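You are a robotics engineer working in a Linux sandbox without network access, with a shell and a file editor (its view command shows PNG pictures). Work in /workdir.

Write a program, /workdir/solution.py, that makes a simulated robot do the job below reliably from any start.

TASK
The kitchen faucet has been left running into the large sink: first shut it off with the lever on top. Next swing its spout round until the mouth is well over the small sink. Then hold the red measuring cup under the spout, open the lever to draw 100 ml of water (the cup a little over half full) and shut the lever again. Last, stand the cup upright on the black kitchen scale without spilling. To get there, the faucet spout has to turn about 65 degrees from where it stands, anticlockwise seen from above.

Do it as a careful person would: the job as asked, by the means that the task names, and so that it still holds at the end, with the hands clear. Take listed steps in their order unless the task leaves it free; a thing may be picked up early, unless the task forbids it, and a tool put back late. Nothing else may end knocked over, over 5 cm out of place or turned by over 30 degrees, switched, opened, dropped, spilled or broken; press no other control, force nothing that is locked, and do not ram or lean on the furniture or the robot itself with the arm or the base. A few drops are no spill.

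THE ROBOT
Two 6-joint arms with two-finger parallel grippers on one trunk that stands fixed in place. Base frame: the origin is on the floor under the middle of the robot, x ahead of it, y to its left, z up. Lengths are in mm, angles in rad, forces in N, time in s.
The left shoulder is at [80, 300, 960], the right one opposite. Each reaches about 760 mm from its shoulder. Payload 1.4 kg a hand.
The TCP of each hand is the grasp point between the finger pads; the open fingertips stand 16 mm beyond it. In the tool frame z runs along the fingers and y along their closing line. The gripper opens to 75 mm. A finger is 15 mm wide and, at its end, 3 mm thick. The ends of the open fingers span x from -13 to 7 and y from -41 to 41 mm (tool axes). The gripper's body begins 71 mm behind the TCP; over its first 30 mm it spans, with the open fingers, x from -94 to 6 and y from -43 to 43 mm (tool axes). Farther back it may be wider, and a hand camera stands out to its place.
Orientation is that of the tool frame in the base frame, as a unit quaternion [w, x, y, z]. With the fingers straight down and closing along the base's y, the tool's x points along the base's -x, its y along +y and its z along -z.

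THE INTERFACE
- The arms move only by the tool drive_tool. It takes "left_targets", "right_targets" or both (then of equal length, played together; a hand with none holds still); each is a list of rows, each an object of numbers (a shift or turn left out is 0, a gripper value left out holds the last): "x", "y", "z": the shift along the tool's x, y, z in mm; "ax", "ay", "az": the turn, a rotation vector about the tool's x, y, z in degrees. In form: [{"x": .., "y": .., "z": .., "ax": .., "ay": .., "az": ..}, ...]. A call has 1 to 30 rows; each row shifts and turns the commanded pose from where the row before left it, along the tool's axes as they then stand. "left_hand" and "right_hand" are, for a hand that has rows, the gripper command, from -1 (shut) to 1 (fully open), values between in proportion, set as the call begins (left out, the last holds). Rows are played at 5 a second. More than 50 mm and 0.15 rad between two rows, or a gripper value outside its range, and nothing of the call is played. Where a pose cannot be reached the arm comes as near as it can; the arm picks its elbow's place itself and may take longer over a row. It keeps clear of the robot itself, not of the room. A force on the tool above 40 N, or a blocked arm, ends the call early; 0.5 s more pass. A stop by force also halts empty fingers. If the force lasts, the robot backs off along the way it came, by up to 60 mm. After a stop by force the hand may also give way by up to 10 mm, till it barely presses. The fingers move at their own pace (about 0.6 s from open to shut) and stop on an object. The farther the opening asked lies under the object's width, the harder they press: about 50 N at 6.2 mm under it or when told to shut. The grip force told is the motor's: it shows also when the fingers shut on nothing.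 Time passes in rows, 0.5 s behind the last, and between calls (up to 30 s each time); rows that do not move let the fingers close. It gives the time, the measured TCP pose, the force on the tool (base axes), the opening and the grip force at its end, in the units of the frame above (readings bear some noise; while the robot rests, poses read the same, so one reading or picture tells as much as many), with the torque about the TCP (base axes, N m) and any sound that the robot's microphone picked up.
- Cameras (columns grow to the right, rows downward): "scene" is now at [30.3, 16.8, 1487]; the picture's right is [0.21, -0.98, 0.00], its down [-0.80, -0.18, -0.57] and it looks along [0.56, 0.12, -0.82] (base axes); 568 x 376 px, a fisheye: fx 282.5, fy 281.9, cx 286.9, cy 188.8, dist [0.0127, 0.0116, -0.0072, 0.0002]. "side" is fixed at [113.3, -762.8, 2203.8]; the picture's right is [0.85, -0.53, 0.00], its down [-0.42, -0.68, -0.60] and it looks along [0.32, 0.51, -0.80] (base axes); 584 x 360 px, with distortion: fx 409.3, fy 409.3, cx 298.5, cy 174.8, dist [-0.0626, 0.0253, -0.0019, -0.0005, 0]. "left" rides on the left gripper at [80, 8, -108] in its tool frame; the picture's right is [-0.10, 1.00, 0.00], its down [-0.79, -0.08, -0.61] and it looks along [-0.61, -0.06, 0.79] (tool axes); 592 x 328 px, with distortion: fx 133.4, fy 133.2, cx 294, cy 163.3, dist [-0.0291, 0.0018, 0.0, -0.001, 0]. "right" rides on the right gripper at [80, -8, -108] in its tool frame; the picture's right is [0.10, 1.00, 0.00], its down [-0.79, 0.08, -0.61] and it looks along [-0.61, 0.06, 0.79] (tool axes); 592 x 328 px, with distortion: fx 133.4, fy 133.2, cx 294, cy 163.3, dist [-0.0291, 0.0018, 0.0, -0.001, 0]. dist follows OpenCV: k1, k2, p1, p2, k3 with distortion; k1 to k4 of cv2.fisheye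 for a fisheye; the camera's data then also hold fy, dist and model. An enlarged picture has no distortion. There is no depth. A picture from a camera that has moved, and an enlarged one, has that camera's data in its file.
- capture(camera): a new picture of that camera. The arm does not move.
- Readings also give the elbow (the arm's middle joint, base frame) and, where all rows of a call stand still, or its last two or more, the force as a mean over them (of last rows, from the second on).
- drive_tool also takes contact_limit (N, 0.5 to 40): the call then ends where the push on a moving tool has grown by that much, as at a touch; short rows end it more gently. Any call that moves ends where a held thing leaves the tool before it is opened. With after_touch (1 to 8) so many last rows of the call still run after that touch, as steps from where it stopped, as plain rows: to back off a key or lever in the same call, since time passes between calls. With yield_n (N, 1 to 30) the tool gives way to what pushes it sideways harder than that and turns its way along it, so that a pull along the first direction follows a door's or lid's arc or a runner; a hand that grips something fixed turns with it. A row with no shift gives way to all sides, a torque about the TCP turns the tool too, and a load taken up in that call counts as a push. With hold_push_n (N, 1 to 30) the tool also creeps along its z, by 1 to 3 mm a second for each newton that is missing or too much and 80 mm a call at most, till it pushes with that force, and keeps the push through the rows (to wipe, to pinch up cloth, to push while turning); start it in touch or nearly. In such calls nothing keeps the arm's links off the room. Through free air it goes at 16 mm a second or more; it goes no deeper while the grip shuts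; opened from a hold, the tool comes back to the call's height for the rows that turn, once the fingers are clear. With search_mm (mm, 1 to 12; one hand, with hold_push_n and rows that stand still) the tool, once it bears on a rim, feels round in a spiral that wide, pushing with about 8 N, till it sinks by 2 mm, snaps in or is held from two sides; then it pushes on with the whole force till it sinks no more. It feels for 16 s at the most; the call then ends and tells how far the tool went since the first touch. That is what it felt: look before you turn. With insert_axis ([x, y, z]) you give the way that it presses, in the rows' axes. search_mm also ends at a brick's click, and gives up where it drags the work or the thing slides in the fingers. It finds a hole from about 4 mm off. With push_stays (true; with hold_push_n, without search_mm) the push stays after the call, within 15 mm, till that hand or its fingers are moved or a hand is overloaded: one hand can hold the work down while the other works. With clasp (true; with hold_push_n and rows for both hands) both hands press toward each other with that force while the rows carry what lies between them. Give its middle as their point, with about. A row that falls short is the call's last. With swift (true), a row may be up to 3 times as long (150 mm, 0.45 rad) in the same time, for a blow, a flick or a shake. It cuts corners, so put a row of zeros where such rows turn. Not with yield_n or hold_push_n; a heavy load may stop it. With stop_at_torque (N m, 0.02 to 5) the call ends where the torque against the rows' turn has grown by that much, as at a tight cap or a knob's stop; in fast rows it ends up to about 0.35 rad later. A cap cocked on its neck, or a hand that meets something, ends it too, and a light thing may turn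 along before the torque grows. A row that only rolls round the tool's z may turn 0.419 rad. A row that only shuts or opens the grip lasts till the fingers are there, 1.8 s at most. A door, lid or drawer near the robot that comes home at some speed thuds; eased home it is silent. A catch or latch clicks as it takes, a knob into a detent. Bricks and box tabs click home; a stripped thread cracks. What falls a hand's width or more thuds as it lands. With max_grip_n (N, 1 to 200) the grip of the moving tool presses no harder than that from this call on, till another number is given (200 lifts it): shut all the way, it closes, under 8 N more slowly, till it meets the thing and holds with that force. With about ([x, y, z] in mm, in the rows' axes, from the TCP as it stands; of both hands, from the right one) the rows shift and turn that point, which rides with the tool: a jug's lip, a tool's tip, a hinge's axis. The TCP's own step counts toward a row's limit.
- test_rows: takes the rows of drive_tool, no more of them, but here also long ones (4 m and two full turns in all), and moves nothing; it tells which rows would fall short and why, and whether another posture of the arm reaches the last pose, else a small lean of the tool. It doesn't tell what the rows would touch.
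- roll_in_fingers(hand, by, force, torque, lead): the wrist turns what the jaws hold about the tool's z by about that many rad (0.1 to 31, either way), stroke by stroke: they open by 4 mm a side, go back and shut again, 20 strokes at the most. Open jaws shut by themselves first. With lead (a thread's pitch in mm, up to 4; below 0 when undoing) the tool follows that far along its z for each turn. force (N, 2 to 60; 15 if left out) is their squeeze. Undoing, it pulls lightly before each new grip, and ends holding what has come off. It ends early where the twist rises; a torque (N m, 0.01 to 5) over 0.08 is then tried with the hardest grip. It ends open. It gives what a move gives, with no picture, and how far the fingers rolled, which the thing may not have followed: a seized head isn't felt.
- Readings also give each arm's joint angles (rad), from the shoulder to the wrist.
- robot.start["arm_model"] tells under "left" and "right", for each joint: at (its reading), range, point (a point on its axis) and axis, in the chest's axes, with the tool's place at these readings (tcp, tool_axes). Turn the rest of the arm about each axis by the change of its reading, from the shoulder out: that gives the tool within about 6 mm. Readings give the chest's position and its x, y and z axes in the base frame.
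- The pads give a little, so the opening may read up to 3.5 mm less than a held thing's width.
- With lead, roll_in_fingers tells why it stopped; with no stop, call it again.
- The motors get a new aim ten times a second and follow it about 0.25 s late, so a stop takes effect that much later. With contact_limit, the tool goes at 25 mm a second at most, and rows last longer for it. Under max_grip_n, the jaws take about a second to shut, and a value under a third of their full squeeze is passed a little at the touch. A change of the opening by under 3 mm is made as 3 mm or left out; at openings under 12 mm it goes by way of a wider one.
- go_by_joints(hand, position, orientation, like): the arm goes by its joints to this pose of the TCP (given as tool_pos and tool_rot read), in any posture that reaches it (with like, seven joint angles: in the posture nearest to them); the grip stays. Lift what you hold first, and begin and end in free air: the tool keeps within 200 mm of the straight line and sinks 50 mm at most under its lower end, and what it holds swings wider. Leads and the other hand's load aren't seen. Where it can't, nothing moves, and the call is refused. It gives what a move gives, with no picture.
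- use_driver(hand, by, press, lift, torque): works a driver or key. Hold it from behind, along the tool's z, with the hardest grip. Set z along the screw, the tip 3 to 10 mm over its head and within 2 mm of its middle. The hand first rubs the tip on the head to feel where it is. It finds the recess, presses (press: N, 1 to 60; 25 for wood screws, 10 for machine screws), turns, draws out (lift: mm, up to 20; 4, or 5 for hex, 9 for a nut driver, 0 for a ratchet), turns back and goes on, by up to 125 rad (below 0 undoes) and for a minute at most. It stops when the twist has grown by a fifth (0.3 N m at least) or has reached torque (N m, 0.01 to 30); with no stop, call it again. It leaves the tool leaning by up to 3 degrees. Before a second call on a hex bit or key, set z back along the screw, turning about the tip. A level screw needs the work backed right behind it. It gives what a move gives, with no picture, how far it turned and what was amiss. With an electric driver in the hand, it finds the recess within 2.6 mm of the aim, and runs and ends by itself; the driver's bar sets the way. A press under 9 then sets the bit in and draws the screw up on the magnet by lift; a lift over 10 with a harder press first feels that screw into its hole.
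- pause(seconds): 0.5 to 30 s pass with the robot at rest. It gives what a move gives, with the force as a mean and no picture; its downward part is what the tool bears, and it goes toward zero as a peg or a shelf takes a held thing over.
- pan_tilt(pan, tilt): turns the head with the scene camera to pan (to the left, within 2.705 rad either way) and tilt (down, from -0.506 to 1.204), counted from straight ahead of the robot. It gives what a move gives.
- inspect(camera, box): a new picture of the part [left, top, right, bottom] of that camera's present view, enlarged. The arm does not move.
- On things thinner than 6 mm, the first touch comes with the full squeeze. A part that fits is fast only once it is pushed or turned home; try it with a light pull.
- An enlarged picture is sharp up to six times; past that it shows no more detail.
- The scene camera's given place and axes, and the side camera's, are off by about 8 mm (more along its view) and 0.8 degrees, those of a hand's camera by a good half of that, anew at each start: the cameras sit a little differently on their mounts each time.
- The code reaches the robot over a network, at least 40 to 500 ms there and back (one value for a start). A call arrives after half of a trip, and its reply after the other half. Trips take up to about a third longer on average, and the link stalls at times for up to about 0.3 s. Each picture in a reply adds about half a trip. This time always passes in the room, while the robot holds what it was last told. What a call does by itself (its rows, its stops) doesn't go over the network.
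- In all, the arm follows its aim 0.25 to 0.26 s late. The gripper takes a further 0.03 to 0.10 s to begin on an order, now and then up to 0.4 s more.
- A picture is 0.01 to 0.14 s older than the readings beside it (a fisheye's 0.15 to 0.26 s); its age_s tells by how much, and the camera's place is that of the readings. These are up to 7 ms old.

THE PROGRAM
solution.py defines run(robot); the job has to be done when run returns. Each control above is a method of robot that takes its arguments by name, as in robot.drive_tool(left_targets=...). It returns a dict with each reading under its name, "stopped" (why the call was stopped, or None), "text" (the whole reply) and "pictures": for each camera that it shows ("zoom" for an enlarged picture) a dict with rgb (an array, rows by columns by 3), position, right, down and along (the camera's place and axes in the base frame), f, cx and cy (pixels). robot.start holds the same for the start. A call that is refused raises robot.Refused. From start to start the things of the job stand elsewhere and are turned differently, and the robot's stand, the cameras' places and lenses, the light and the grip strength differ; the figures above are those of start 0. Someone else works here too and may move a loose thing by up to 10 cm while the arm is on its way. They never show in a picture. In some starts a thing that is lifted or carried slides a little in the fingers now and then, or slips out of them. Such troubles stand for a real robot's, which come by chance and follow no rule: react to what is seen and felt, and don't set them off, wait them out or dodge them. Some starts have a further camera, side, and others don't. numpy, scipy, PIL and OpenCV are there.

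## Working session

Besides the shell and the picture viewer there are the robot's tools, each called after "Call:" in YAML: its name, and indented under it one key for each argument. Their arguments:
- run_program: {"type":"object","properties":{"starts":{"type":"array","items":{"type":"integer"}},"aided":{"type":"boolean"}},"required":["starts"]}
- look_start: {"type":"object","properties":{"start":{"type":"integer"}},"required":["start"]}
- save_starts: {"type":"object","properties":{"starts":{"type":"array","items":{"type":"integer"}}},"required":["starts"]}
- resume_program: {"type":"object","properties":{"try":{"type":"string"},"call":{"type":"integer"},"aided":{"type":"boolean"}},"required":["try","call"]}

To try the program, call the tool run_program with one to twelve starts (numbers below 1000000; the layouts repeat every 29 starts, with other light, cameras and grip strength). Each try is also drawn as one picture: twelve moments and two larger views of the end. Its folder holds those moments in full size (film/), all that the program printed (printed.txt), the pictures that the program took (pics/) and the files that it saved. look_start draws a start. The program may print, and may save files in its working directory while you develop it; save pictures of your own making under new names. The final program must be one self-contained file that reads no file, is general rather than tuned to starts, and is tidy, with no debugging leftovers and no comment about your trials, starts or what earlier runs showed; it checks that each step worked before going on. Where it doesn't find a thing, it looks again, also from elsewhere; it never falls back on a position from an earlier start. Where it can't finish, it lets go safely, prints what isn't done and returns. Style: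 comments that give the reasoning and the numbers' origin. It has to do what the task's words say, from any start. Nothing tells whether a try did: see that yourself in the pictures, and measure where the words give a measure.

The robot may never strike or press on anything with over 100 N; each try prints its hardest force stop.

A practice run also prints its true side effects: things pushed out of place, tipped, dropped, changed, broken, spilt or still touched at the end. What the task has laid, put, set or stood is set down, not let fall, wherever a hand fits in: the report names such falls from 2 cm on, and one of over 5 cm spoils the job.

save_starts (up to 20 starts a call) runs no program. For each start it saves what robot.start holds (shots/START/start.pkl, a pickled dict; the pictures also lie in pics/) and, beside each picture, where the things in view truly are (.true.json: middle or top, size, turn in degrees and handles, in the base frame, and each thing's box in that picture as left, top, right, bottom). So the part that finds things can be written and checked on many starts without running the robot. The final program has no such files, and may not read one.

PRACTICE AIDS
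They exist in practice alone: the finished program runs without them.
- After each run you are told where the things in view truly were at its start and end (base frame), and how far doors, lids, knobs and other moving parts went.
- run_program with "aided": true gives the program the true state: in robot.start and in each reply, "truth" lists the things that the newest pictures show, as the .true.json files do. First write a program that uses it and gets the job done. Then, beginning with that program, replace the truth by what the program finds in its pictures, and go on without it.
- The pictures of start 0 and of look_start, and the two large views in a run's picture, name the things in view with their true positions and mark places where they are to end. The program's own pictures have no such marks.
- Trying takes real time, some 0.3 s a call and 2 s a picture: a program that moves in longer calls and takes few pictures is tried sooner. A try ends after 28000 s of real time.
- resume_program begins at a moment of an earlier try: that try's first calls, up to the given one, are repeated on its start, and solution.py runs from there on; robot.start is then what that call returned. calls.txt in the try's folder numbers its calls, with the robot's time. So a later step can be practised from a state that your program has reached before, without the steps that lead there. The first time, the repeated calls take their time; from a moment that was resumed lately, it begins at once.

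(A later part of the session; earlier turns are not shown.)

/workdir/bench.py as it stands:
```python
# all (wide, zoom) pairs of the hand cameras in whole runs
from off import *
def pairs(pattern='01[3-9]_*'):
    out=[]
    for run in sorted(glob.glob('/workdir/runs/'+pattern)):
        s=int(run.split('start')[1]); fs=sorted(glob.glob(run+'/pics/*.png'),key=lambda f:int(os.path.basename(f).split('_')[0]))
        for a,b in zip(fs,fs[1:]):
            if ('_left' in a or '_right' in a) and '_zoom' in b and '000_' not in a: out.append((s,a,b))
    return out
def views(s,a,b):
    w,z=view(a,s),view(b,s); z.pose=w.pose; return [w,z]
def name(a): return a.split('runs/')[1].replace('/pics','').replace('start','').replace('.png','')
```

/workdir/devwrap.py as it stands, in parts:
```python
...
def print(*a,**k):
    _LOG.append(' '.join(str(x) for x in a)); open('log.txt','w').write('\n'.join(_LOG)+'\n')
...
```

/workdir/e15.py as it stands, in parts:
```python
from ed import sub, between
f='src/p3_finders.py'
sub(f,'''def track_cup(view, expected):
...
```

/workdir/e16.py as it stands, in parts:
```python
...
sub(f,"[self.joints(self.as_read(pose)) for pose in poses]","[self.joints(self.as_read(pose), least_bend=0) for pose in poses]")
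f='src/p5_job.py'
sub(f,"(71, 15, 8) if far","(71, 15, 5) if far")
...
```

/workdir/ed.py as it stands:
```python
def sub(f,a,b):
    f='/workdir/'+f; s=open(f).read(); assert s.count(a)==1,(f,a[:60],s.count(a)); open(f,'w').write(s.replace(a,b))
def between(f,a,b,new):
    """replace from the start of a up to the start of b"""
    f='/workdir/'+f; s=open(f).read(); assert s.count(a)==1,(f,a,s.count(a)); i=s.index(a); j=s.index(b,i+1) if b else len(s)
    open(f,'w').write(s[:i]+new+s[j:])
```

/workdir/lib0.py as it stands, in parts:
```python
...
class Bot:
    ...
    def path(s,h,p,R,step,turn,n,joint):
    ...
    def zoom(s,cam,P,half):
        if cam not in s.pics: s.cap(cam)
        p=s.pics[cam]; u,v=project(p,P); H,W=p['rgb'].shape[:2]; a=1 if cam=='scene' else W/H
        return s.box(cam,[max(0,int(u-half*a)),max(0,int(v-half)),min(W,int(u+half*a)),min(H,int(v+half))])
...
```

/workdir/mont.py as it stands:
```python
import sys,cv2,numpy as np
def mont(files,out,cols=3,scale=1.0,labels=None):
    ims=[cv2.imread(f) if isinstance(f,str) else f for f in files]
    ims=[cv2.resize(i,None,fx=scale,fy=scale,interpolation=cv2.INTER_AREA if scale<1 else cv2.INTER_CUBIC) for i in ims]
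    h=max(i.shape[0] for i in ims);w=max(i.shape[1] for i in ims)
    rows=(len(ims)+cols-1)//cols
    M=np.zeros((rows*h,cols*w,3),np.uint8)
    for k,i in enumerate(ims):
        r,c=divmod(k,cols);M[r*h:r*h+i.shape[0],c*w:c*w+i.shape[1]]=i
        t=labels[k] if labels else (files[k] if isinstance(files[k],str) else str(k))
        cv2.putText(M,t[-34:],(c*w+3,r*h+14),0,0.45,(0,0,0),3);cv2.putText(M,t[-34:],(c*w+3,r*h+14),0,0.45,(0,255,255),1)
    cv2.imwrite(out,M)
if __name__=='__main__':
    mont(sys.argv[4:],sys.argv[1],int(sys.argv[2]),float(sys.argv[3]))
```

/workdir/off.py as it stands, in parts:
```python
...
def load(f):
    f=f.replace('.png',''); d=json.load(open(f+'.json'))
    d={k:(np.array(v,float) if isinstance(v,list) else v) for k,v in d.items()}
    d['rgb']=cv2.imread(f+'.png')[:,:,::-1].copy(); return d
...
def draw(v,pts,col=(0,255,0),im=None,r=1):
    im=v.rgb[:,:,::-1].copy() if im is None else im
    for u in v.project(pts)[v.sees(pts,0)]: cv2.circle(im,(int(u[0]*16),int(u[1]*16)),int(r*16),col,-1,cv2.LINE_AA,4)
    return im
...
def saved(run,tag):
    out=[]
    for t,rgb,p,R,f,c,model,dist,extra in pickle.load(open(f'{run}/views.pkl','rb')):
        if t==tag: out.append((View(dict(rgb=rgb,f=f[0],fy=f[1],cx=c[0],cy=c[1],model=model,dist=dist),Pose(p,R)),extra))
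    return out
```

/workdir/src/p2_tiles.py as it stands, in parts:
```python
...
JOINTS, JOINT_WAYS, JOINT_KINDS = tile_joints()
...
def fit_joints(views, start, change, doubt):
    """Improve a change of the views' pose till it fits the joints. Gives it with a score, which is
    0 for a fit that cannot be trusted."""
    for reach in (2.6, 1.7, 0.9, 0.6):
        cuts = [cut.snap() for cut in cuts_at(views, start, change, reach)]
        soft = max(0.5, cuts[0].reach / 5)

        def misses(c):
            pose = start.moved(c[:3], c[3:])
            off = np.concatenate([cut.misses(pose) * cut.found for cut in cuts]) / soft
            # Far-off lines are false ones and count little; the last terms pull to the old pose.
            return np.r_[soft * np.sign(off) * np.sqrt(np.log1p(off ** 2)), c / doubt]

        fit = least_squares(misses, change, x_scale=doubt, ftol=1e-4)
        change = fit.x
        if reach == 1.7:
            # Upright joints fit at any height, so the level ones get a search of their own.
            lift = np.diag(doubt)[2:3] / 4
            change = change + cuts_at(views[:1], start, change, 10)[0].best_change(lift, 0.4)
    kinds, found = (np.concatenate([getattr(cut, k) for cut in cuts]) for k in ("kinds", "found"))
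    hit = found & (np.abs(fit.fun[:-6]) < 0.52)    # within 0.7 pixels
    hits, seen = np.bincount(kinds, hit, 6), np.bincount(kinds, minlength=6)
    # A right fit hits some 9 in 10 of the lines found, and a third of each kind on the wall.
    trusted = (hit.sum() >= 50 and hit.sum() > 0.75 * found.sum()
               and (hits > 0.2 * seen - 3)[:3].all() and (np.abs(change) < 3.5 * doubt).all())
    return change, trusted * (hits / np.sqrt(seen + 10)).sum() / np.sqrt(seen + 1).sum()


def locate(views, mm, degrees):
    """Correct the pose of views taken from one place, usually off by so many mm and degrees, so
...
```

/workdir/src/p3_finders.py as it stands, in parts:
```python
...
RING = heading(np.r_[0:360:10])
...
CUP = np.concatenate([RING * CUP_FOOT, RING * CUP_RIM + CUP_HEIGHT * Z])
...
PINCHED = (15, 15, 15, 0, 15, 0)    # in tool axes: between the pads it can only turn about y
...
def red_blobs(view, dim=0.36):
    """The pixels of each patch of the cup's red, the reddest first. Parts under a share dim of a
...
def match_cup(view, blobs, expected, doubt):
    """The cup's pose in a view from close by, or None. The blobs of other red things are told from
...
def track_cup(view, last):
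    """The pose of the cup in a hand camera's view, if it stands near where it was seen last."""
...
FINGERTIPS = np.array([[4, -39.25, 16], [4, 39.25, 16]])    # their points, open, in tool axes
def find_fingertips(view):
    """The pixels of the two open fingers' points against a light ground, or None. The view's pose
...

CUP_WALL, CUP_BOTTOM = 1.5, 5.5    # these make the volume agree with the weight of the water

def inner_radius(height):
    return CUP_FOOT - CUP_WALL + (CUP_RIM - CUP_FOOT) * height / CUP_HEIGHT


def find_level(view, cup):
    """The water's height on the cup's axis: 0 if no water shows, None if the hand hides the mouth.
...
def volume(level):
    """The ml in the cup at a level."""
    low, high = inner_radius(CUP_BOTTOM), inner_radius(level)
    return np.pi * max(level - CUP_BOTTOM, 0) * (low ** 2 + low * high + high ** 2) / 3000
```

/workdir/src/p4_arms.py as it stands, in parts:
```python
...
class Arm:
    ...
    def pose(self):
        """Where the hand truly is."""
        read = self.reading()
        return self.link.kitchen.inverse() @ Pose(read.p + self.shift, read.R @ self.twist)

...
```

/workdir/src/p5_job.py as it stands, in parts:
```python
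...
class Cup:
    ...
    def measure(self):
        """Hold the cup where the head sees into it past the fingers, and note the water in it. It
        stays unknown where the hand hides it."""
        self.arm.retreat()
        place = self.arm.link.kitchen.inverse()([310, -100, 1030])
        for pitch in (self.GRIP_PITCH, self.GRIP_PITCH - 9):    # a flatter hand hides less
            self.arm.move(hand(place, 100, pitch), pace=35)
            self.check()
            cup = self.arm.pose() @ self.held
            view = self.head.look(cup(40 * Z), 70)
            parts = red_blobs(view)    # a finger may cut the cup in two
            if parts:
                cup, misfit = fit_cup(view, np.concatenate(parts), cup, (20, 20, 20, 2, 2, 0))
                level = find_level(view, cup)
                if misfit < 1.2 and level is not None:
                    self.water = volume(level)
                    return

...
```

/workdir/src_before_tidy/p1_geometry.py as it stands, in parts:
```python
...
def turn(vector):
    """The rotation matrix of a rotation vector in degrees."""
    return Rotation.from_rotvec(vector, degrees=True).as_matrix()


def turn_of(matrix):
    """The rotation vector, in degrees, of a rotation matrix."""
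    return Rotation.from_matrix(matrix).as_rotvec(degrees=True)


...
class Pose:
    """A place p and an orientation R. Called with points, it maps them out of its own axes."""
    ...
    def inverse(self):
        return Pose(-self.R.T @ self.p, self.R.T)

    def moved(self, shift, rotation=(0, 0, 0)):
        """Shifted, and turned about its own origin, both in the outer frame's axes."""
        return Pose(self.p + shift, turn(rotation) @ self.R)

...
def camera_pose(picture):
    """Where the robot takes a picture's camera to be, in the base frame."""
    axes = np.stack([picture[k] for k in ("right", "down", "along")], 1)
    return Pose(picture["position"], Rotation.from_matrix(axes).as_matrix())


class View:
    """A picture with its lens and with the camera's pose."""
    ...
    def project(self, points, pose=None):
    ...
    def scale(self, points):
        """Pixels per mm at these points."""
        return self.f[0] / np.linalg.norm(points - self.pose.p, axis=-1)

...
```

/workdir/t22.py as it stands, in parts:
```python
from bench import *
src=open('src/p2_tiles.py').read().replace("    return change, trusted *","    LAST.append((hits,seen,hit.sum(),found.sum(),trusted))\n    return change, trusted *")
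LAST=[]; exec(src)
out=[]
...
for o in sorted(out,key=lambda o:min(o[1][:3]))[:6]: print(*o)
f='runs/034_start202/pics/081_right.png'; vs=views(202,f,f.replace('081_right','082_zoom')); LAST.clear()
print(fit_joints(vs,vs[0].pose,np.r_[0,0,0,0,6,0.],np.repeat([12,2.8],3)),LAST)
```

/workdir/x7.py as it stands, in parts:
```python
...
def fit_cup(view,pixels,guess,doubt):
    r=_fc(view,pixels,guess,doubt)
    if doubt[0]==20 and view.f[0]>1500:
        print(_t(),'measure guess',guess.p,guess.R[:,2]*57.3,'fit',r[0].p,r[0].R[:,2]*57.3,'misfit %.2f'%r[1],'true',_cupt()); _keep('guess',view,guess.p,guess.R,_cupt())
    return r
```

Call:
run_program:
  starts: [219,202]
  aided: true

```text
start 219: the program ran to its end; ended at 245 s after 225 calls; force stops 0; side effects: none; picture: runs/037_start219/film.png
truly, at the start (base frame, mm): faucet lever middle [789.0, 250.0, 1071.0], turned to 20.0 degrees (shut 0.0, open 32.0); faucet spout middle [693.0, 291.0, 1029.0], turned to -22.0 degrees (shut -22.0, open 62.0); measuring cup middle [473.0, -256.0, 949.0], turned -177.0 degrees; kitchen scale pan top [648.0, -380.0, 928.0], turned -90.0 degrees; kitchen scale tare button middle [544.0, -435.0, 929.0], slid to -0.0 (shut 0.0, open 2.0); kitchen scale middle [630.0, -380.0, 919.0], turned -90.0 degrees; lime peel middle [435.0, -817.0, 923.0], turned 15.0 degrees
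truly, at the end (base frame, mm): faucet lever middle [782.0, 250.0, 1064.0], turned to 0.1 degrees (shut 0.0, open 32.0); faucet spout middle [714.0, 176.0, 1029.0], turned to 42.2 degrees (shut -22.0, open 62.0); measuring cup middle [646.0, -379.0, 967.0], turned 171.0 degrees; kitchen scale pan top [648.0, -380.0, 928.0], turned -90.0 degrees; kitchen scale tare button middle [544.0, -435.0, 929.0], slid to -0.0 (shut 0.0, open 2.0); kitchen scale middle [630.0, -380.0, 919.0], turned -90.0 degrees; lime peel middle [435.0, -817.0, 923.0], turned 15.0 degrees
truly, parts that move: faucet lever turns from 0 (shut) to 32 (open) degrees: 20 at the start, -0 to 20 on the way, 0.1 at the end; faucet spout turns from -22 (shut) to 62 (open) degrees: -22 at the start, -22 to 42.2 on the way, 42.2 at the end; kitchen scale tare button slides from 0 (shut) to 2 (open) mm: -0 at the start, -0 to -0 on the way, -0 at the end; blind vane seventeen turns from 0 (shut) to 70 (open) degrees: 0 at the start, 0 to 0 on the way, 0 at the end; blind vane eighteen turns from 0 (shut) to 70 (open) degrees: 0 at the start, 0 to 0 on the way, 0 at the end; blind vane sixteen turns from 0 (shut) to 70 (open) degrees: 0 at the start, 0 to 0 on the way, 0 at the end; blind vane nineteen turns from 0 (shut) to 70 (open) degrees: 0 at the start, 0 to 0 on the way, 0 at the end; sponge drawer slides from 0 (shut) to 390 (open) mm: 0 at the start, 0 to 0 on the way, 0 at the end
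the cup holds 31 ml; the cup holds 80 ml; the cup holds 100 ml; done: the cup stands on the scale with about 100 ml; calls 223 243.4

start 202: the program ran to its end; ended at 254 s after 241 calls; force stops 0; side effects: none; picture: runs/037_start202/film.png
truly, at the start (base frame, mm): faucet lever middle [789.0, 250.0, 1071.0], turned to 20.0 degrees (shut 0.0, open 32.0); faucet spout middle [693.0, 291.0, 1029.0], turned to -22.0 degrees (shut -22.0, open 62.0); measuring cup middle [404.0, -305.0, 949.0], turned -143.0 degrees; kitchen scale pan top [568.0, -501.0, 928.0], turned -90.0 degrees; kitchen scale tare button middle [464.0, -556.0, 929.0], slid to -0.0 (shut 0.0, open 2.0); kitchen scale middle [550.0, -501.0, 919.0], turned -90.0 degrees; lime peel middle [435.0, -817.0, 923.0], turned 15.0 degrees; dessert plate middle [435.0, -850.0, 920.0], turned 0.0 degrees; orange peel middle [409.0, -865.0, 923.0], turned 14.0 degrees
truly, at the end (base frame, mm): faucet lever middle [782.0, 250.0, 1064.0], turned to 0.0 degrees (shut 0.0, open 32.0); faucet spout middle [714.0, 176.0, 1029.0], turned to 42.8 degrees (shut -22.0, open 62.0); measuring cup middle [565.0, -503.0, 967.0], turned -164.0 degrees; kitchen scale pan top [568.0, -501.0, 928.0], turned -90.0 degrees; kitchen scale tare button middle [464.0, -556.0, 929.0], slid to -0.0 (shut 0.0, open 2.0); kitchen scale middle [550.0, -501.0, 919.0], turned -90.0 degrees; lime peel middle [435.0, -817.0, 923.0], turned 15.0 degrees
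truly, parts that move: faucet lever turns from 0 (shut) to 32 (open) degrees: 20 at the start, -0 to 20 on the way, 0 at the end; faucet spout turns from -22 (shut) to 62 (open) degrees: -22 at the start, -22 to 42.8 on the way, 42.8 at the end; kitchen scale tare button slides from 0 (shut) to 2 (open) mm: -0 at the start, -0 to -0 on the way, -0 at the end; blind vane seventeen turns from 0 (shut) to 70 (open) degrees: 0 at the start, 0 to 0 on the way, 0 at the end; blind vane eighteen turns from 0 (shut) to 70 (open) degrees: 0 at the start, 0 to 0 on the way, 0 at the end; blind vane sixteen turns from 0 (shut) to 70 (open) degrees: 0 at the start, 0 to 0 on the way, 0 at the end; sponge drawer slides from 0 (shut) to 390 (open) mm: 0 at the start, 0 to 0 on the way, 0 at the end; disposal switch turns from 0 (shut) to 36 (open) degrees: -0 at the start, -0 to -0 on the way, -0 at the end
the cup holds 32 ml; the cup holds 84 ml; the cup holds 102 ml; trouble: Trouble("the lever isn't found"); done: the cup stands on the scale with about 102 ml; calls 239 252.9
```

```bash
cd /workdir && grep -E "measure|level|drew" runs/037_start219/log.txt | cut -c1-220; grep -E "measure|level|drew|lever|blind|trouble" runs/037_start202/log.txt | cut -c1-200; cat disp.py; python3 disp.py runs/037*; cp v/a.png v/d.png; python3 - <<'E'
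from off import *
ims=[]
for r in ('037_start219','037_start202'):
  for v,(p,R,_) in saved('runs/'+r,'guess')[-1:]:
    for dim in (0.36,0):
        px=np.concatenate(red_blobs(v,dim)); cup,mis=fit_cup(v,px,Pose(p,R),(20,20,20,2,2,0)); lv=find_level(v,cup)
        print(r,dim,cup.p,cup.R[:,2]*57.3,mis,lv,volume(lv))
        im=(255*(v.rgb[:,:,::-1]/255.)**.55).astype(np.uint8).copy(); m=np.zeros(im.shape[:2],np.uint8); m[px[:,1],px[:,0]]=1
        cv2.drawContours(im,cv2.findContours(m,cv2.RETR_LIST,cv2.CHAIN_APPROX_NONE)[0],-1,(255,255,0),1)
        draw(v,cup(CUP),im=im,r=1.5); draw(v,cup(RING*inner_radius(lv)+lv*Z),(0,255,255),im=im)
        c=v.project(cup(40*Z)); ims.append(cv2.resize(cv2.getRectSubPix(im,(300,440),tuple(map(float,c))),None,fx=1.3,fy=1.3))
d=cv2.imread('v/d.png'); top=np.hstack(ims); pad=np.zeros((d.shape[0],top.shape[1],3),np.uint8); pad[:,:d.shape[1]]=d[:,:top.shape[1]]
cv2.imwrite('v/a.png',np.vstack([top,pad]))
E
```

```text
132.3 drew 8 rows at 8.3
142.4 measure guess [-473.2 -357.8   62.9] [-1.3  2.4 57.2] fit [-480.5 -355.9   75.2] [ 5.5 -1.6 57. ] misfit 0.37 true (array([-476., -358.,  114.]), 4)
142.4 level 21.5 cup [-480.5 -355.9   75.2] axis [ 5.5 -1.6 57. ] true (array([-476., -358.,  114.]), 4)
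163.7 drew 13 rows at 8.3
173.8 measure guess [-471.4 -355.8   67.9] [-1.1 -3.3 57.2] fit [-481.  -354.3   83.1] [ 4.4 -6.9 56.7] misfit 0.55 true (array([-475., -360.,  119.]), 9)
173.8 level 43.5 cup [-481.  -354.3   83.1] axis [ 4.4 -6.9 56.7] true (array([-475., -360.,  119.]), 9)
192.6 drew 4 rows at 8.3
202.7 measure guess [-470.7 -355.3   75. ] [-1.1 -7.6 56.8] fit [-476.1 -353.8   85.7] [ 3.1 -9.7 56.4] misfit 1.03 true (array([-472., -362.,  124.]), 13)
202.7 level 51.5 cup [-476.1 -353.8   85.7] axis [ 3.1 -9.7 56.4] true (array([-472., -362.,  124.]), 13)
 14.2 lever seen 21.0 true 20.0
 43.9 lever seen 0.25 true 0.0
127.1 drew 8 rows at 8.3
137.1 measure guess [-476.8 -353.2   65.9] [-0.9  0.6 57.3] fit [-469.6 -352.8   55.1] [ 0.4  1.7 57.3] misfit 0.45 true (array([-474., -351.,  103.]), 3)
137.1 level 22.25 cup [-469.6 -352.8   55.1] axis [ 0.4  1.7 57.3] true (array([-474., -351.,  103.]), 3)
157.4 drew 12 rows at 8.3
167.4 measure guess [-476.6 -355.3   65.2] [-1.2  1.4 57.3] fit [-470.4 -354.2   54.8] [ 0.5  2.4 57.2] misfit 0.44 true (array([-474., -352.,  102.]), 4)
167.4 level 45.25 cup [-470.4 -354.2   54.8] axis [ 0.5  2.4 57.2] true (array([-474., -352.,  102.]), 4)
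187.1 drew 3 rows at 8.3
197.2 measure guess [-473.6 -352.4   64.4] [-2.1  0.6 57.3] fit [-467.1 -351.4   54.6] [-1.   1.6 57.3] misfit 0.42 true (array([-472., -349.,  101.]), 4)
197.2 level 52.5 cup [-467.1 -351.4   54.6] axis [-1.   1.6 57.3] true (array([-472., -349.,  101.]), 4)
209.1  sight left [-215.9  120.6  287.3] [-29.1   8.6   2.2] shift [-5.8 -3.4  9. ] blind 1 F [-5.5, -2.2, -3.6]
209.1 lever seen 0.5 true 0.0
212.4  sight left [-217.9   92.1  280.6] [-30.5   8.5  -0.3] shift [-6.  -1.2  9.1] blind 1 F [3.6, 1.9, 1.9]
212.4 lever seen 0.75 true 0.0
215.5  sight left [-220.8   69.2  286.5] [-30.    7.8  -0.1] shift [-6.4 -1.5  9.8] blind 1 F [1.7, 1.1, 0.2]
215.5 lever seen 1.0 true 0.0
trouble: Trouble("the lever isn't found")
219.8 lever seen 0.5 true 0.0
# crop the scale's display from the last zoom of each run given
import sys,glob,cv2,numpy as np
ims=[]
for r in sys.argv[1:]:
    f=sorted(glob.glob(r+'/pics/*zoom.png'))[-1]; im=cv2.resize(cv2.imread(f),(230,230),interpolation=cv2.INTER_AREA)
    cv2.putText(im,r.split('start')[-1],(3,14),0,.5,(0,0,255),2); ims.append(im)
n=min(6,len(ims))
while len(ims)%n: ims.append(ims[0]*0)
cv2.imwrite('v/a.png',np.vstack([np.hstack(ims[i:i+n]) for i in range(0,len(ims),n)]))
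037_start219 0.36 [-476.1 -353.8   85.7] [ 3.1 -9.7 56.4] 1.0302431335892586 51.5 99.60600478931777
037_start219 0 [-479.7 -352.9   92.8] [  3.  -10.3  56.3] 0.6305843525054473 50.0 95.81888403654318
037_start202 0.36 [-467.1 -351.4   54.6] [-1.   1.6 57.3] 0.41918417102488464 52.5 102.15206610714856
037_start202 0 [-468.2 -351.2   56.7] [-1.2  1.5 57.3] 0.4541121688485017 52.0 100.87689925380865
```

View /workdir/v/a.png

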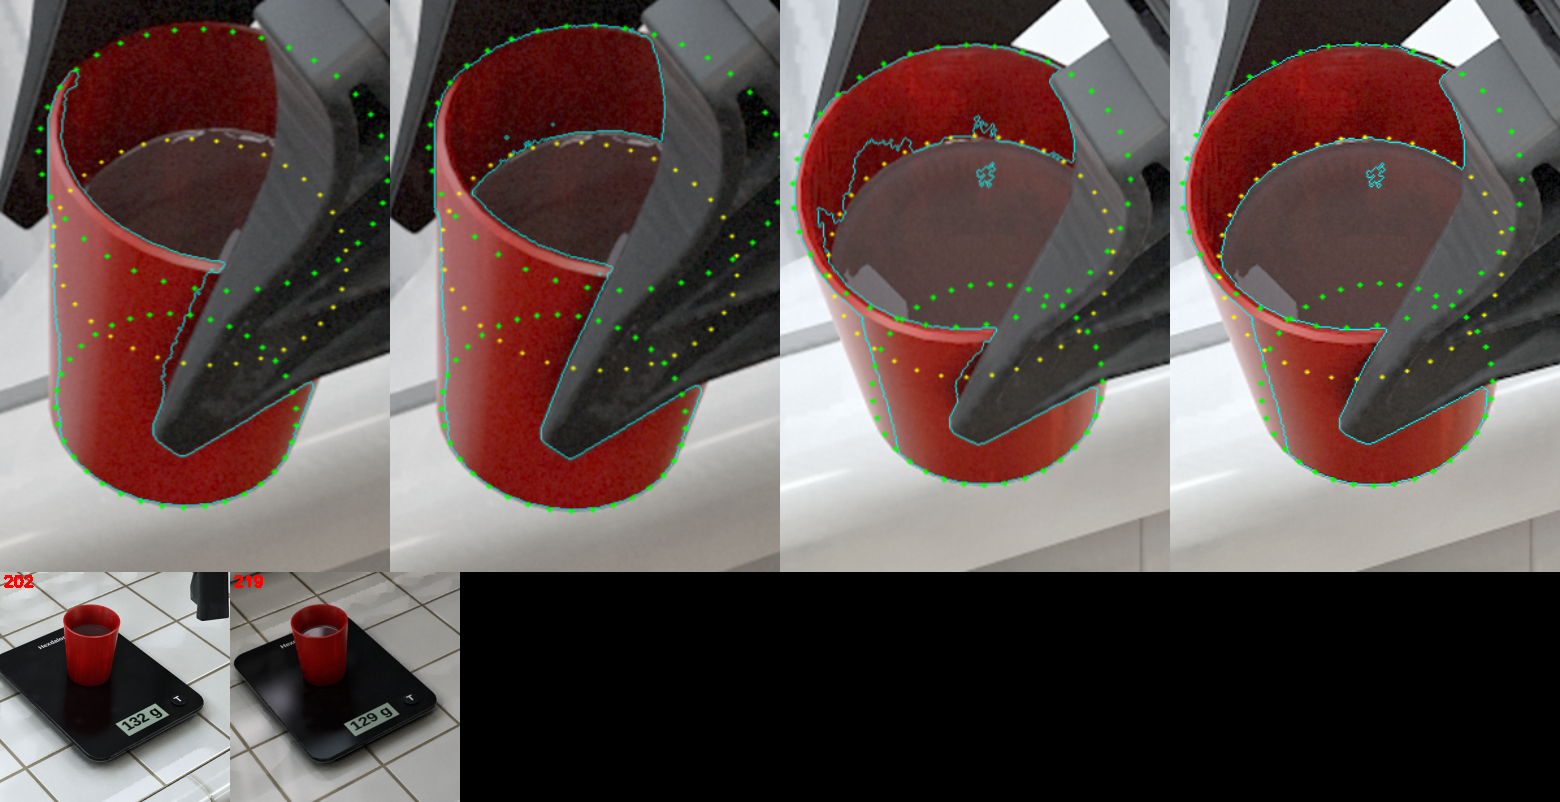

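```bash
cd /workdir && python3 - <<'E'
import glob,cv2,numpy as np
ims=[]
for r in [r for p in ('023','025','026') for r in sorted(glob.glob('/workdir/runs/'+p+'*'))]:
    f=sorted(glob.glob(r+'/pics/*zoom.png'))[-1]; im=cv2.imread(f); im=cv2.resize(im[300:500,260:500],(180,150),interpolation=cv2.INTER_AREA)
    cv2.putText(im,r.split('/')[-1].replace('start',''),(3,14),0,.5,(0,0,255),2); ims.append(im)
while len(ims)%7: ims.append(ims[0]*0)
cv2.imwrite('/workdir/v/a.png',np.vstack([np.hstack(ims[i:i+7]) for i in range(0,len(ims),7)]))
E
python3 - <<'E'
from off import *
for s in (0,5,11):
    st=pickle.load(open(f'shots/{s}/start.pkl','rb')); w,x,y,z=st['right_tool_rot']
    m=Pose(st['right_tool_pos'],Rotation.from_quat([x,y,z,w]).as_matrix()).inverse()@camera_pose(st['pictures']['right']); print(m.p,turn_of(m.R))
E
```

```text
[  78.2   -8.  -109.9] [-30.5 -27.7  81.1]
[  80.2   -9.2 -109.1] [-30.6 -27.7  81.2]
[  78.6   -8.  -109.2] [-30.5 -27.7  81.1]
```

View /workdir/v/a.png

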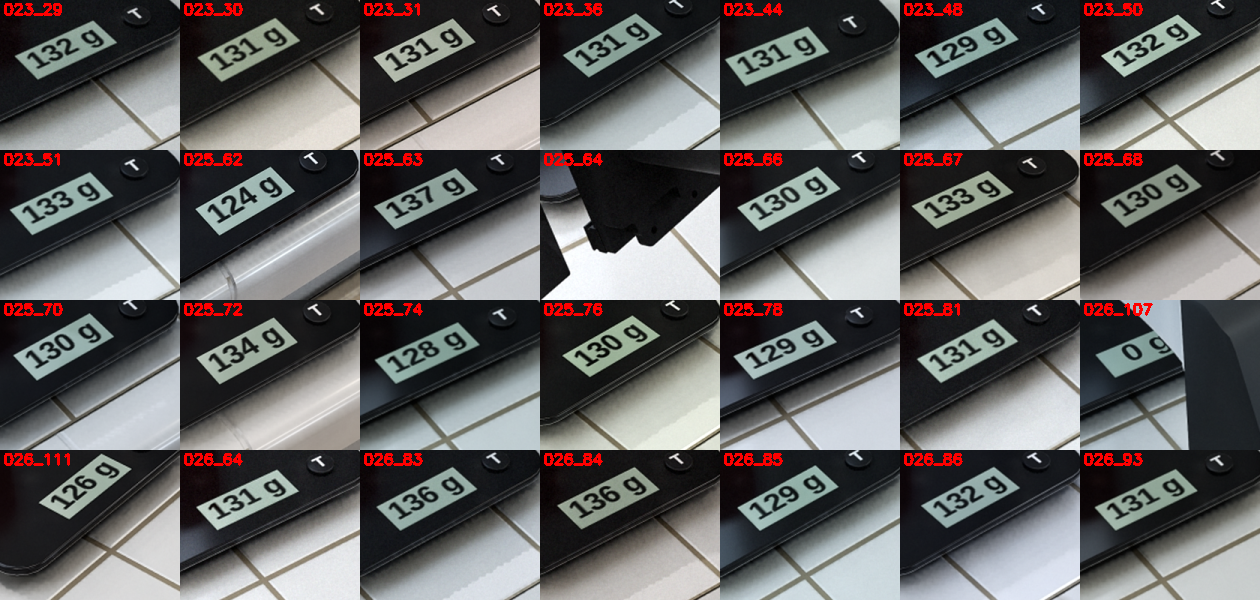

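```bash
cd /workdir && cat > t26.py <<'E'
# data set: last level picture of each run with the rebuilt guess and the weighed ml
from bench import *
import multiprocessing as mp
cv2.setNumThreads(1)
G={'023':{29:132,30:131,31:131,36:131,44:131,48:129,50:132,51:133},'025':{62:124,63:137,66:130,67:133,68:130,70:130,72:134,74:128,76:130,78:129,81:131},
'026':{111:126,64:131,83:136,84:136,85:129,86:132,93:131},'034':{200:129,201:130,203:131,204:130,205:136,206:133,207:131,208:130,209:127,210:131,211:129},
'036':{202:134,212:130,213:132,214:135,215:132,216:131,217:130,218:134,219:117,220:131,221:129,222:131},'037':{219:129,202:132}}
M0=Pose([79,-8.4,-109.3],turn([-30.5,-27.7,81.1]))
def job(arg):
    p,s=arg; run=f'/workdir/runs/{p}_start{s}'
    fs=sorted(glob.glob(run+'/pics/*.png'),key=lambda f:int(os.path.basename(f).split('_')[0]))
    sh,tw,first=np.zeros(3),np.eye(3),True; mount=M0; held=None; bias=Pose(); out=[]; cup=None; prev=None; standing=None
    for a,b in zip(fs,fs[1:]):
        if '_zoom' not in b or '000_' in a or '_left' in a: continue
        d=json.load(open(b[:-3]+'json'))
        if '_scene' in a:
            if d['f']>1500:
                vs=views(s,a,b); locate(vs,8,1); out.append((b,vs[1].pose.p,vs[1].pose.R,(pose@held).p,(pose@held).R))
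            continue
        vs=views(s,a,b); rep=vs[0].pose@M0.inverse(); pose=Pose(rep.p+sh,rep.R@tw)
        if prev is None:
            close=View(load(b),mount); tips=find_fingertips(close)
            mount=mount.moved(least_squares(lambda x:np.r_[(close.project(FINGERTIPS,mount.moved(x))-tips).ravel()/close.scale(FINGERTIPS[0])/.3,x/4],np.zeros(3)).x); prev='cal'; continue
        if d['cy']>=310 and abs(d['f']-245.7)<25:
            for doubt in ((12,2.8),(15,4)) if first else ((5,2),(12,2.8)):
                for v in vs: v.pose=pose@mount
                if locate(vs,*doubt): first=False; break
            t=vs[0].pose@mount.inverse(); sh,tw=t.p-rep.p,rep.R.T@t.R; pose=t; prev=('sight',vs[0],pose)
        else:
            v=View(load(b),mount); blobs=red_blobs(v,0)
            if prev[0]=='sight' and abs(prev[2].p[2]-56)<6 and prev[2].p[1]<-420 and np.linalg.norm(prev[2].p-pose.p)<2:
                c=track_cup(prev[1],Pose([*pose.p[:2],0])); held=pose.inverse()@c; bias=match_cup(v,blobs,held,PINCHED).inverse()@held
            else:
                c=match_cup(v,blobs,held,PINCHED)
                if c: held=c@bias
            prev=('held',)
    return dict(run=p,s=s,ml=G[p][s]-30,views=out)
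if __name__=='__main__':
    with mp.Pool(2) as pool: R=pool.map(job,[(p,s) for p in G for s in G[p]],1)
    pickle.dump(R,open('levels.pkl','wb'))
    for r in R[-2:]:
        for v in r['views']: print(v[3],v[4][:,2]*57.3)
E
time python3 t26.py
cat > t27.py <<'E'
from bench import *
R=pickle.load(open('levels.pkl','rb'))
def data(k=-1):
    for r in R:
        b,p,Rc,gp,gR=r['views'][k]; yield r,View(load(b),Pose(p,Rc)),Pose(gp,gR)
if __name__=='__main__':
    E=[]
    for r,v,g in data():
        row=[]
        for dim,t in ((.36,2),(0,2),(0,4),(0,8)):
            cup,mis=fit_cup(v,np.concatenate(red_blobs(v,dim)),g,(20,20,20,t,t,0)); lv=find_level(v,cup); row.append(volume(lv or 0)-r['ml'])
        E.append(row)
        if np.abs(row).max()>3: print(r['run'],r['s'],np.array(row),g.R[:2,2]*57.3,cup.R[:2,2]*57.3,round(mis,2))
    E=np.array(E); print('mean',E.mean(0),'sd',E.std(0),'min',E.min(0),'max',E.max(0))
E
python3 t27.py
```

```text
multiprocessing.pool.RemoteTraceback: 
"""
Traceback (most recent call last):
  File "/workdir/t26.py", line 34, in job
    c=match_cup(v,blobs,held,PINCHED)
  File "<string>", line 387, in match_cup
  File "<string>", line 364, in fit_cup
  File "<string>", line 359, in misses
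  File "<string>", line 356, in posed
AttributeError: 'NoneType' object has no attribute 'moved'
"""

The above exception was the direct cause of the following exception:

Traceback (most recent call last):
  File "/workdir/t26.py", line 39, in <module>
    with mp.Pool(2) as pool: R=pool.map(job,[(p,s) for p in G for s in G[p]],1)
                               ~~~~~~~~^^^^^^^^^^^^^^^^^^^^^^^^^^^^^^^^^^^^^^^^
AttributeError: 'NoneType' object has no attribute 'moved'

real	2m33.735s
user	4m51.982s
sys	0m8.632s
Traceback (most recent call last):
  File "/workdir/t27.py", line 2, in <module>
    R=pickle.load(open('levels.pkl','rb'))
                  ~~~~^^^^^^^^^^^^^^^^^^^
FileNotFoundError: [Errno 2] No such file or directory: 'levels.pkl'
```

```bash
cd /workdir && python3 - <<'E'
from ed import *
sub('t26.py',"if prev[0]=='sight' and abs(prev[2].p[2]-56)<6 and prev[2].p[1]<-420 and np.linalg.norm(prev[2].p-pose.p)<2:","if held is None or prev[0]=='sight' and abs(prev[2].p[2]-56)<6 and prev[2].p[1]<-420 and np.linalg.norm(prev[2].p-pose.p)<2:")
sub('t26.py',"if __name__=='__main__':","def safe(a):\n    try: return job(a)\n    except Exception as e: print(a,repr(e))\nif __name__=='__main__':")
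sub('t26.py',"R=pool.map(job,[(p,s) for p in G for s in G[p]],1)","R=[r for r in pool.map(safe,[(p,s) for p in G for s in G[p]],1) if r]")
E
python3 t26.py; python3 t27.py
```

```text
[-472.9 -360.8   63.2] [-1.3  2.3 57.2]
[-471.3 -359.    68.3] [-1.1 -3.4 57.2]
[-470.2 -358.5   75. ] [-1.1 -7.6 56.8]
[-145.7 -627.4   17.6] [-0.7  0.1 57.3]
[-479.5 -350.6   66. ] [-1.   0.4 57.3]
[-479.3 -352.9   65.3] [-1.1  1.5 57.3]
[-476.1 -350.    64.5] [-2.2  0.6 57.3]
[-226.  -751.8   17.5] [-1.1  0.4 57.3]
034 211 [ 3.2 -0.  -1.3 -2.2] [-0.3 -8.9] [  4.7 -10.9] 0.6
036 219 [11.3  2.6  0.7 -0.5] [-0.1 -8. ] [  7.6 -14.1] 0.59
mean [-0.   0.  -0.3 -0.7] sd [1.8 1.1 1.1 1.2] min [-1.8 -2.  -2.2 -2.8] max [11.3  2.6  1.8  2. ]
```

```bash
cd /workdir && python3 - <<'E'
from ed import *
sub('t27.py',"R=pickle.load(open('levels.pkl','rb'))","R=pickle.load(open('levels.pkl','rb'))\nfor r in R: r['views']=[v for v in r['views'] if v[3][2]>35]")
sub('t27.py',"print('mean'","print(len(E),'mean'")
sub('t27.py',"((.36,2),(0,2),(0,4),(0,8))","((.36,2),(0,2),(0,3),(0,4),(0,8))")
E
python3 t27.py; cat > t28.py <<'E'
from t27 import *
M=[]
for r in R:
    row=[]
    for b,p,Rc,gp,gR in r['views']:
        v=View(load(b),Pose(p,Rc)); o=[]
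        for dim,t in ((.36,2),(0,3)):
            cup,mis=fit_cup(v,np.concatenate(red_blobs(v,dim)),Pose(gp,gR),(20,20,20,t,t,0)); lv=find_level(v,cup); o.append(None if lv is None else round(volume(lv))); 
        M.append(mis); row.append(tuple(o))
    if any(None in o or 0 in o or abs(o[0]-o[1])>3 for o in row): print(r['run'],r['s'],row)
print(np.percentile(M,[50,90,100]), sorted(round(volume(find_level(v,fit_cup(v,np.concatenate(red_blobs(v,0)),g,(20,20,20,3,3,0))[0]) or 0)) for r,v,g in data(0)))
E
python3 t28.py
```

```text
025 62 [3.1 1.8 1.2 0.6 0.6] [  1.1 -10.2] [  5.2 -13.3] 0.44
025 67 [-0.8 -1.5 -2.8 -2.8 -3.4] [-3.2  3. ] [ 6.2 -0.6] 0.33
025 81 [ 3.7 -1.4 -2.  -2.  -2.7] [-0.8 -6.5] [ 1.8 -8.2] 0.55
026 84 [ 1.9 -3.8 -3.8 -3.8 -4.5] [-0.4 -7.7] [  1.7 -10.5] 0.59
023 50 [(39, 39), (83, 83), (104, 100)]
025 62 [(22, 23), (57, 56), (None, None), (97, 95)]
025 66 [(32, 32), (70, 70), (None, 99), (100, 98)]
025 81 [(31, 31), (81, 80), (105, 99)]
026 83 [(33, 33), (74, 73), (None, None), (106, 105)]
026 84 [(35, 35), (88, 82), (94, 93), (108, 102)]
034 211 [(30, 29), (84, 83), (102, 98)]
036 219 [(0, 0), (98, 88)]
037 219 [(31, 31), (80, 78), (100, 95)]Traceback (most recent call last):
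  File "/workdir/t27.py", line 9, in <module>
    for r,v,g in data():
                 ~~~~^^
  File "/workdir/t27.py", line 6, in data
    b,p,Rc,gp,gR=r['views'][k]; yield r,View(load(b),Pose(p,Rc)),Pose(gp,gR)
                 ~~~~~~~~~~^^^
IndexError: list index out of range
Traceback (most recent call last):
  File "/workdir/t28.py", line 11, in <module>
    print(np.percentile(M,[50,90,100]), sorted(round(volume(find_level(v,fit_cup(v,np.concatenate(red_blobs(v,0)),g,(20,20,20,3,3,0))[0]) or 0)) for r,v,g in data(0)))
                                        ~~~~~~^^^^^^^^^^^^^^^^^^^^^^^^^^^^^^^^^^^^^^^^^^^^^^^^^^^^^^^^^^^^^^^^^^^^^^^^^^^^^^^^^^^^^^^^^^^^^^^^^^^^^^^^^^^^^^^^^^^^^^^^
  File "/workdir/t28.py", line 11, in <genexpr>
    print(np.percentile(M,[50,90,100]), sorted(round(volume(find_level(v,fit_cup(v,np.concatenate(red_blobs(v,0)),g,(20,20,20,3,3,0))[0]) or 0)) for r,v,g in data(0)))
                                                                                                                                                              ~~~~^^^
  File "/workdir/t27.py", line 6, in data
    b,p,Rc,gp,gR=r['views'][k]; yield r,View(load(b),Pose(p,Rc)),Pose(gp,gR)
                 ~~~~~~~~~~^^^
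IndexError: list index out of range
```

```bash
cd /workdir && python3 - <<'E'
from ed import *
sub('t27.py',"def data(","R=[r for r in R if r['views'] or print('no views',r['run'],r['s'])]\ndef data(")
E
python3 t27.py; python3 t28.py | tail -1
```

```text
no views 034 207
025 62 [3.1 1.8 1.2 0.6 0.6] [  1.1 -10.2] [  5.2 -13.3] 0.44
025 67 [-0.8 -1.5 -2.8 -2.8 -3.4] [-3.2  3. ] [ 6.2 -0.6] 0.33
025 81 [ 3.7 -1.4 -2.  -2.  -2.7] [-0.8 -6.5] [ 1.8 -8.2] 0.55
026 84 [ 1.9 -3.8 -3.8 -3.8 -4.5] [-0.4 -7.7] [  1.7 -10.5] 0.59
034 211 [ 3.2 -0.  -0.7 -1.3 -2.2] [-0.3 -8.9] [  4.7 -10.9] 0.6
036 219 [11.3  2.6  1.4  0.7 -0.5] [-0.1 -8. ] [  7.6 -14.1] 0.59
037 219 [ 1.2 -3.2 -4.4 -4.4 -5.1] [-1.1 -7.6] [  5.9 -11.5] 0.58
50 mean [ 0.5 -1.  -1.4 -1.6 -1.9] sd [1.9 1.  1.  0.8 0.9] min [-1.2 -3.8 -4.4 -4.4 -5.1] max [11.3  2.6  1.4  0.7  0.6]
[0.4 0.6 0.6] [0, 19, 23, 23, 24, 24, 25, 25, 25, 25, 26, 26, 26, 26, 27, 27, 27, 27, 28, 29, 29, 29, 29, 29, 30, 30, 30, 31, 31, 31, 32, 32, 32, 32, 32, 33, 33, 33, 33, 34, 35, 35, 35, 36, 37, 39, 39, 40, 40, 45]
```

```bash
cd /workdir && cat > e18.py <<'E'
from ed import *
sub('src/p5_job.py',"            parts = red_blobs(view)    # a finger may cut the cup in two\n","            # The level is told from the far rim, which lies in shade; a finger may cut the cup up.\n            parts = red_blobs(view, dim=0)\n")
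sub('src/p5_job.py',"(20, 20, 20, 2, 2, 0)","(20, 20, 20, 4, 4, 0)")
sub('src/p3_finders.py',"CUP_WALL, CUP_BOTTOM = 1.5, 5.5 ","CUP_WALL, CUP_BOTTOM = 1.5, 4.6 ")
E
python3 e18.py; python3 t27.py | tail -1; cat > t29.py <<'E'
from bench import *
src=open('src/p2_tiles.py').read().replace("    return change, trusted *","    LAST.append((hits,seen,hit.sum(),found.sum(),trusted))\n    return change, trusted *")
LAST=[]; exec(src); ims=[]
for s,a,b in pairs('036_start202'):
    if 'left' in a and int(os.path.basename(a)[:3])>190:
        vs=views(s,a,b); LAST.clear(); p0=vs[0].pose; ok=locate(vs,12,2.8); h,n,x,y,t=max(LAST,key=lambda x:x[2])
        print(name(a),round(vs[1].f[0]),ok,vs[0].pose.p-p0.p,h,n,x,y)
        if ok: ref=vs[0].pose
        elif len(ims)<2:
            for v in vs: v.pose=ref; ims.append(draw(v,JOINTS,r=1))
cv2.imwrite('v/a.png',cv2.resize(np.hstack([im[:328,:592] for im in ims]),None,fx=1.25,fy=1.25))
E
python3 t29.py
```

```text
50 mean [ 2.1  0.6  0.2  0.  -0.4] sd [1.9 1.  0.9 0.9 0.9] min [ 0.1 -2.  -2.6 -3.2 -3.8] max [13.2  4.2  2.6  2.4  1.8]
036_202/211_left 246 True [0.8 3.5 9.3] [ 35. 126. 106.  34.  64.   0.] [152 187 119 178 126 220] 365 395
036_202/213_left 868 False [0. 0. 0.] [11. 73. 48. 22. 58.  0.] [ 77 119  66 132 101 133] 212 246
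036_202/215_left 868 False [0. 0. 0.] [11. 74. 51. 23. 60.  0.] [ 77 119  66 132 101 133] 219 246
036_202/219_left 246 True [0.6 5.4 8.9] [ 37. 127.  89.  33.  56.   0.] [152 186 120 175 124 217] 342 360
036_202/221_left 836 False [0. 0. 0.] [10. 75. 43. 19. 52.  0.] [ 75 122  65 127  96 128] 199 218
036_202/223_left 836 False [0. 0. 0.] [11. 74. 43. 19. 51.  0.] [ 75 122  65 127  96 128] 198 220
036_202/226_left 246 True [0.4 5.3 9.3] [ 38. 130.  99.  21.  49.   0.] [145 180 116 167 117 208] 337 361
036_202/228_left 827 False [0. 0. 0.] [ 7. 70. 49. 13. 46.  0.] [ 71 115  63 121  90 123] 185 208
036_202/230_left 827 False [0. 0. 0.] [ 8. 71. 51. 14. 45.  0.] [ 71 115  63 121  90 123] 189 210
036_202/235_left 246 True [0.6 3.5 9.2] [ 40. 129. 101.  30.  60.   0.] [151 187 120 173 124 217] 360 393
036_202/237_left 868 False [0. 0. 0.] [12. 75. 52. 19. 55.  0.] [ 75 121  65 127  98 129] 213 239
036_202/239_left 868 True [-0.3  3.2  9. ] [15. 73. 51. 15. 54.  0.] [ 75 121  65 127  98 129] 208 239
```

View /workdir/v/a.png

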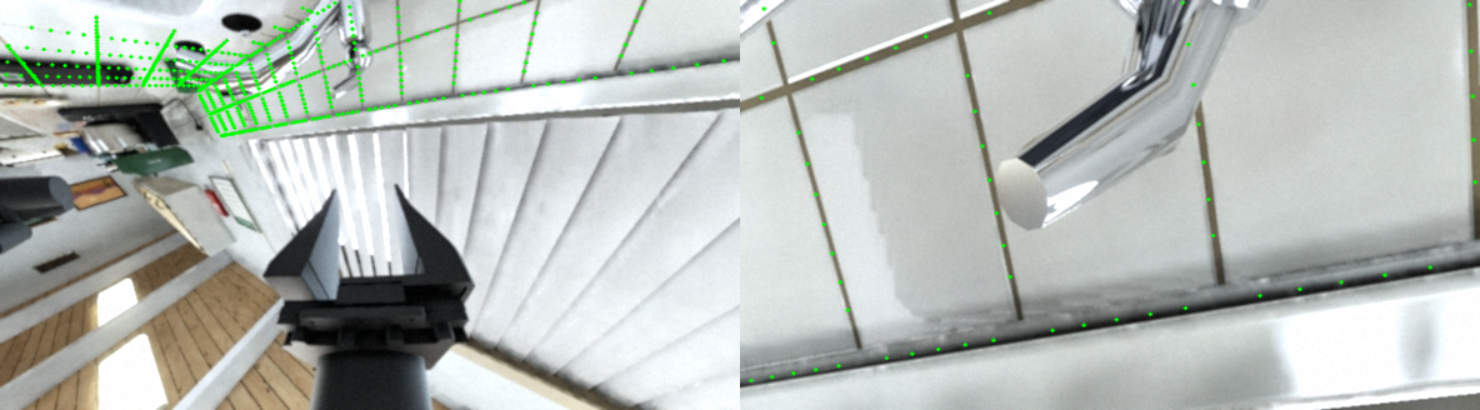

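```bash
cd /workdir && cat > e19.py <<'E'
from ed import *
between('src/p2_tiles.py',"    # A right fit hits some 9 in 10","    return change, trusted *",'''    # A right fit hits some 9 in 10 of the lines found, and a third of each kind on the wall; the
    # spout may hide all but a tenth of the lower row.
    trusted = (hit.sum() >= 50 and hit.sum() > 0.75 * found.sum()
               and (hits[:3] > [0.06, 0.2, 0.2] * seen[:3] - 3).all()
               and (np.abs(change) < 3.5 * doubt).all())
''')
E
python3 e19.py; cat > t30.py <<'E'
# every sight of whole runs, in order, with the margins of the trust test
from bench import *
import multiprocessing as mp
cv2.setNumThreads(1)
src=open('src/p2_tiles.py').read().replace("    return change, trusted *","    LAST.append((hits,seen,hit.sum(),found.sum(),trusted))\n    return change, trusted *")
LAST=[]; exec(src)
def job(run):
    out=[]; st={}
    for s,a,b in pairs(run)[2:]:
        d=json.load(open(b.replace('.png','.json'))); side='L' if 'left' in a else 'R'
        if side=='R' and not(d['cy']>=310 and abs(d['f']-245.7)<25): continue
        vs=views(s,a,b); p0=vs[0].pose; sh,tw=st.get(side,(np.zeros(3),np.eye(3)))
        for n,doubt in enumerate(((5,2),(12,2.8)) if side in st else ((12,2.8),(15,4))):
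            for v in vs: v.pose=Pose(p0.p+sh,p0.R@tw)
            LAST.clear(); ok=locate(vs,*doubt); d=vs[0].pose
            if ok: break
        jump=np.abs(d.p-p0.p-sh).max() if side in st else 0
        if ok: st[side]=(d.p-p0.p,p0.R.T@d.R)
        h,m,x,y,t=max(LAST,key=lambda x:(x[4],x[2]))
        out.append((name(a),ok,n,round(jump),((h+3)/np.maximum(m,1))[:3],x,x/max(y,1),p0.p.round()))
    return out
if __name__=='__main__':
    runs=[os.path.basename(r) for p in sys.argv[1:] for r in sorted(glob.glob('runs/'+p+'*')) if '034_start202' not in r]
    with mp.Pool(2) as pool: R=sum(pool.map(job,runs,1),[])
    np.set_printoptions(precision=2)
    print(len(R),'sights; rejected',sum(not o[1] for o in R),'retried',sum(o[2] for o in R),'jumps',np.bincount([o[3] for o in R]))
    print('shares',np.percentile([o[4] for o in R],[0,1,5],axis=0).T,'hits',np.percentile([o[5] for o in R],[0,1,5]),'of found',np.percentile([o[6] for o in R],[0,1,5]))
    for o in R:
        if not o[1] or o[2] or o[3]>8: print(*o)
E
python3 t30.py 034 036
```

```text
695 sights; rejected 0 retried 0 jumps [160 235 109  70  50  26  16  10   5   6   0   2   2   1   3]
shares [[0.14 0.19 0.3 ]
 [0.37 0.41 0.47]
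 [0.47 0.54 0.59]] hits [73. 78. 96.] of found [0.84 0.85 0.89]
034_200/126_right True 0 9 [0.66 0.56 0.74] 266 0.9888475836431226 [-348. -292.  108.]
034_200/229_right True 0 12 [0.6  0.7  0.77] 479 0.9247104247104247 [-431. -632.  134.]
034_210/018_left True 0 14 [1.14 1.01 1.  ] 176 1.0 [-270.   14.  224.]
034_210/050_left True 0 14 [0.8  0.82 0.98] 489 0.978 [-327.  182.  230.]
034_210/216_left True 0 12 [0.35 0.81 0.85] 374 0.9257425742574258 [-325.  180.  229.]
036_216/075_left True 0 9 [0.84 0.66 0.77] 395 0.9143518518518519 [-310.  -47.  133.]
036_216/233_right True 0 11 [0.75 0.74 0.8 ] 511 0.904424778761062 [-361. -599.  138.]
036_218/130_right True 0 11 [0.51 0.46 0.63] 196 0.9949238578680203 [-331. -313.  114.]
036_218/270_right True 0 14 [0.65 0.67 0.74] 511 0.9623352165725048 [-439. -685.  142.]
036_219/068_left True 0 9 [0.89 0.7  0.76] 415 0.8924731182795699 [-302.  -54.  134.]
036_219/118_right True 0 9 [0.58 0.47 0.71] 219 0.9776785714285714 [-354. -296.  109.]
036_219/195_right True 0 13 [0.75 0.72 0.76] 461 0.9524793388429752 [-347. -603.  145.]
036_220/229_right True 0 9 [0.62 0.61 0.57] 332 0.9595375722543352 [-409. -702.  132.]
036_222/018_left True 0 9 [1.18 1.01 0.89] 188 0.9791666666666666 [-269.    9.  206.]
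```

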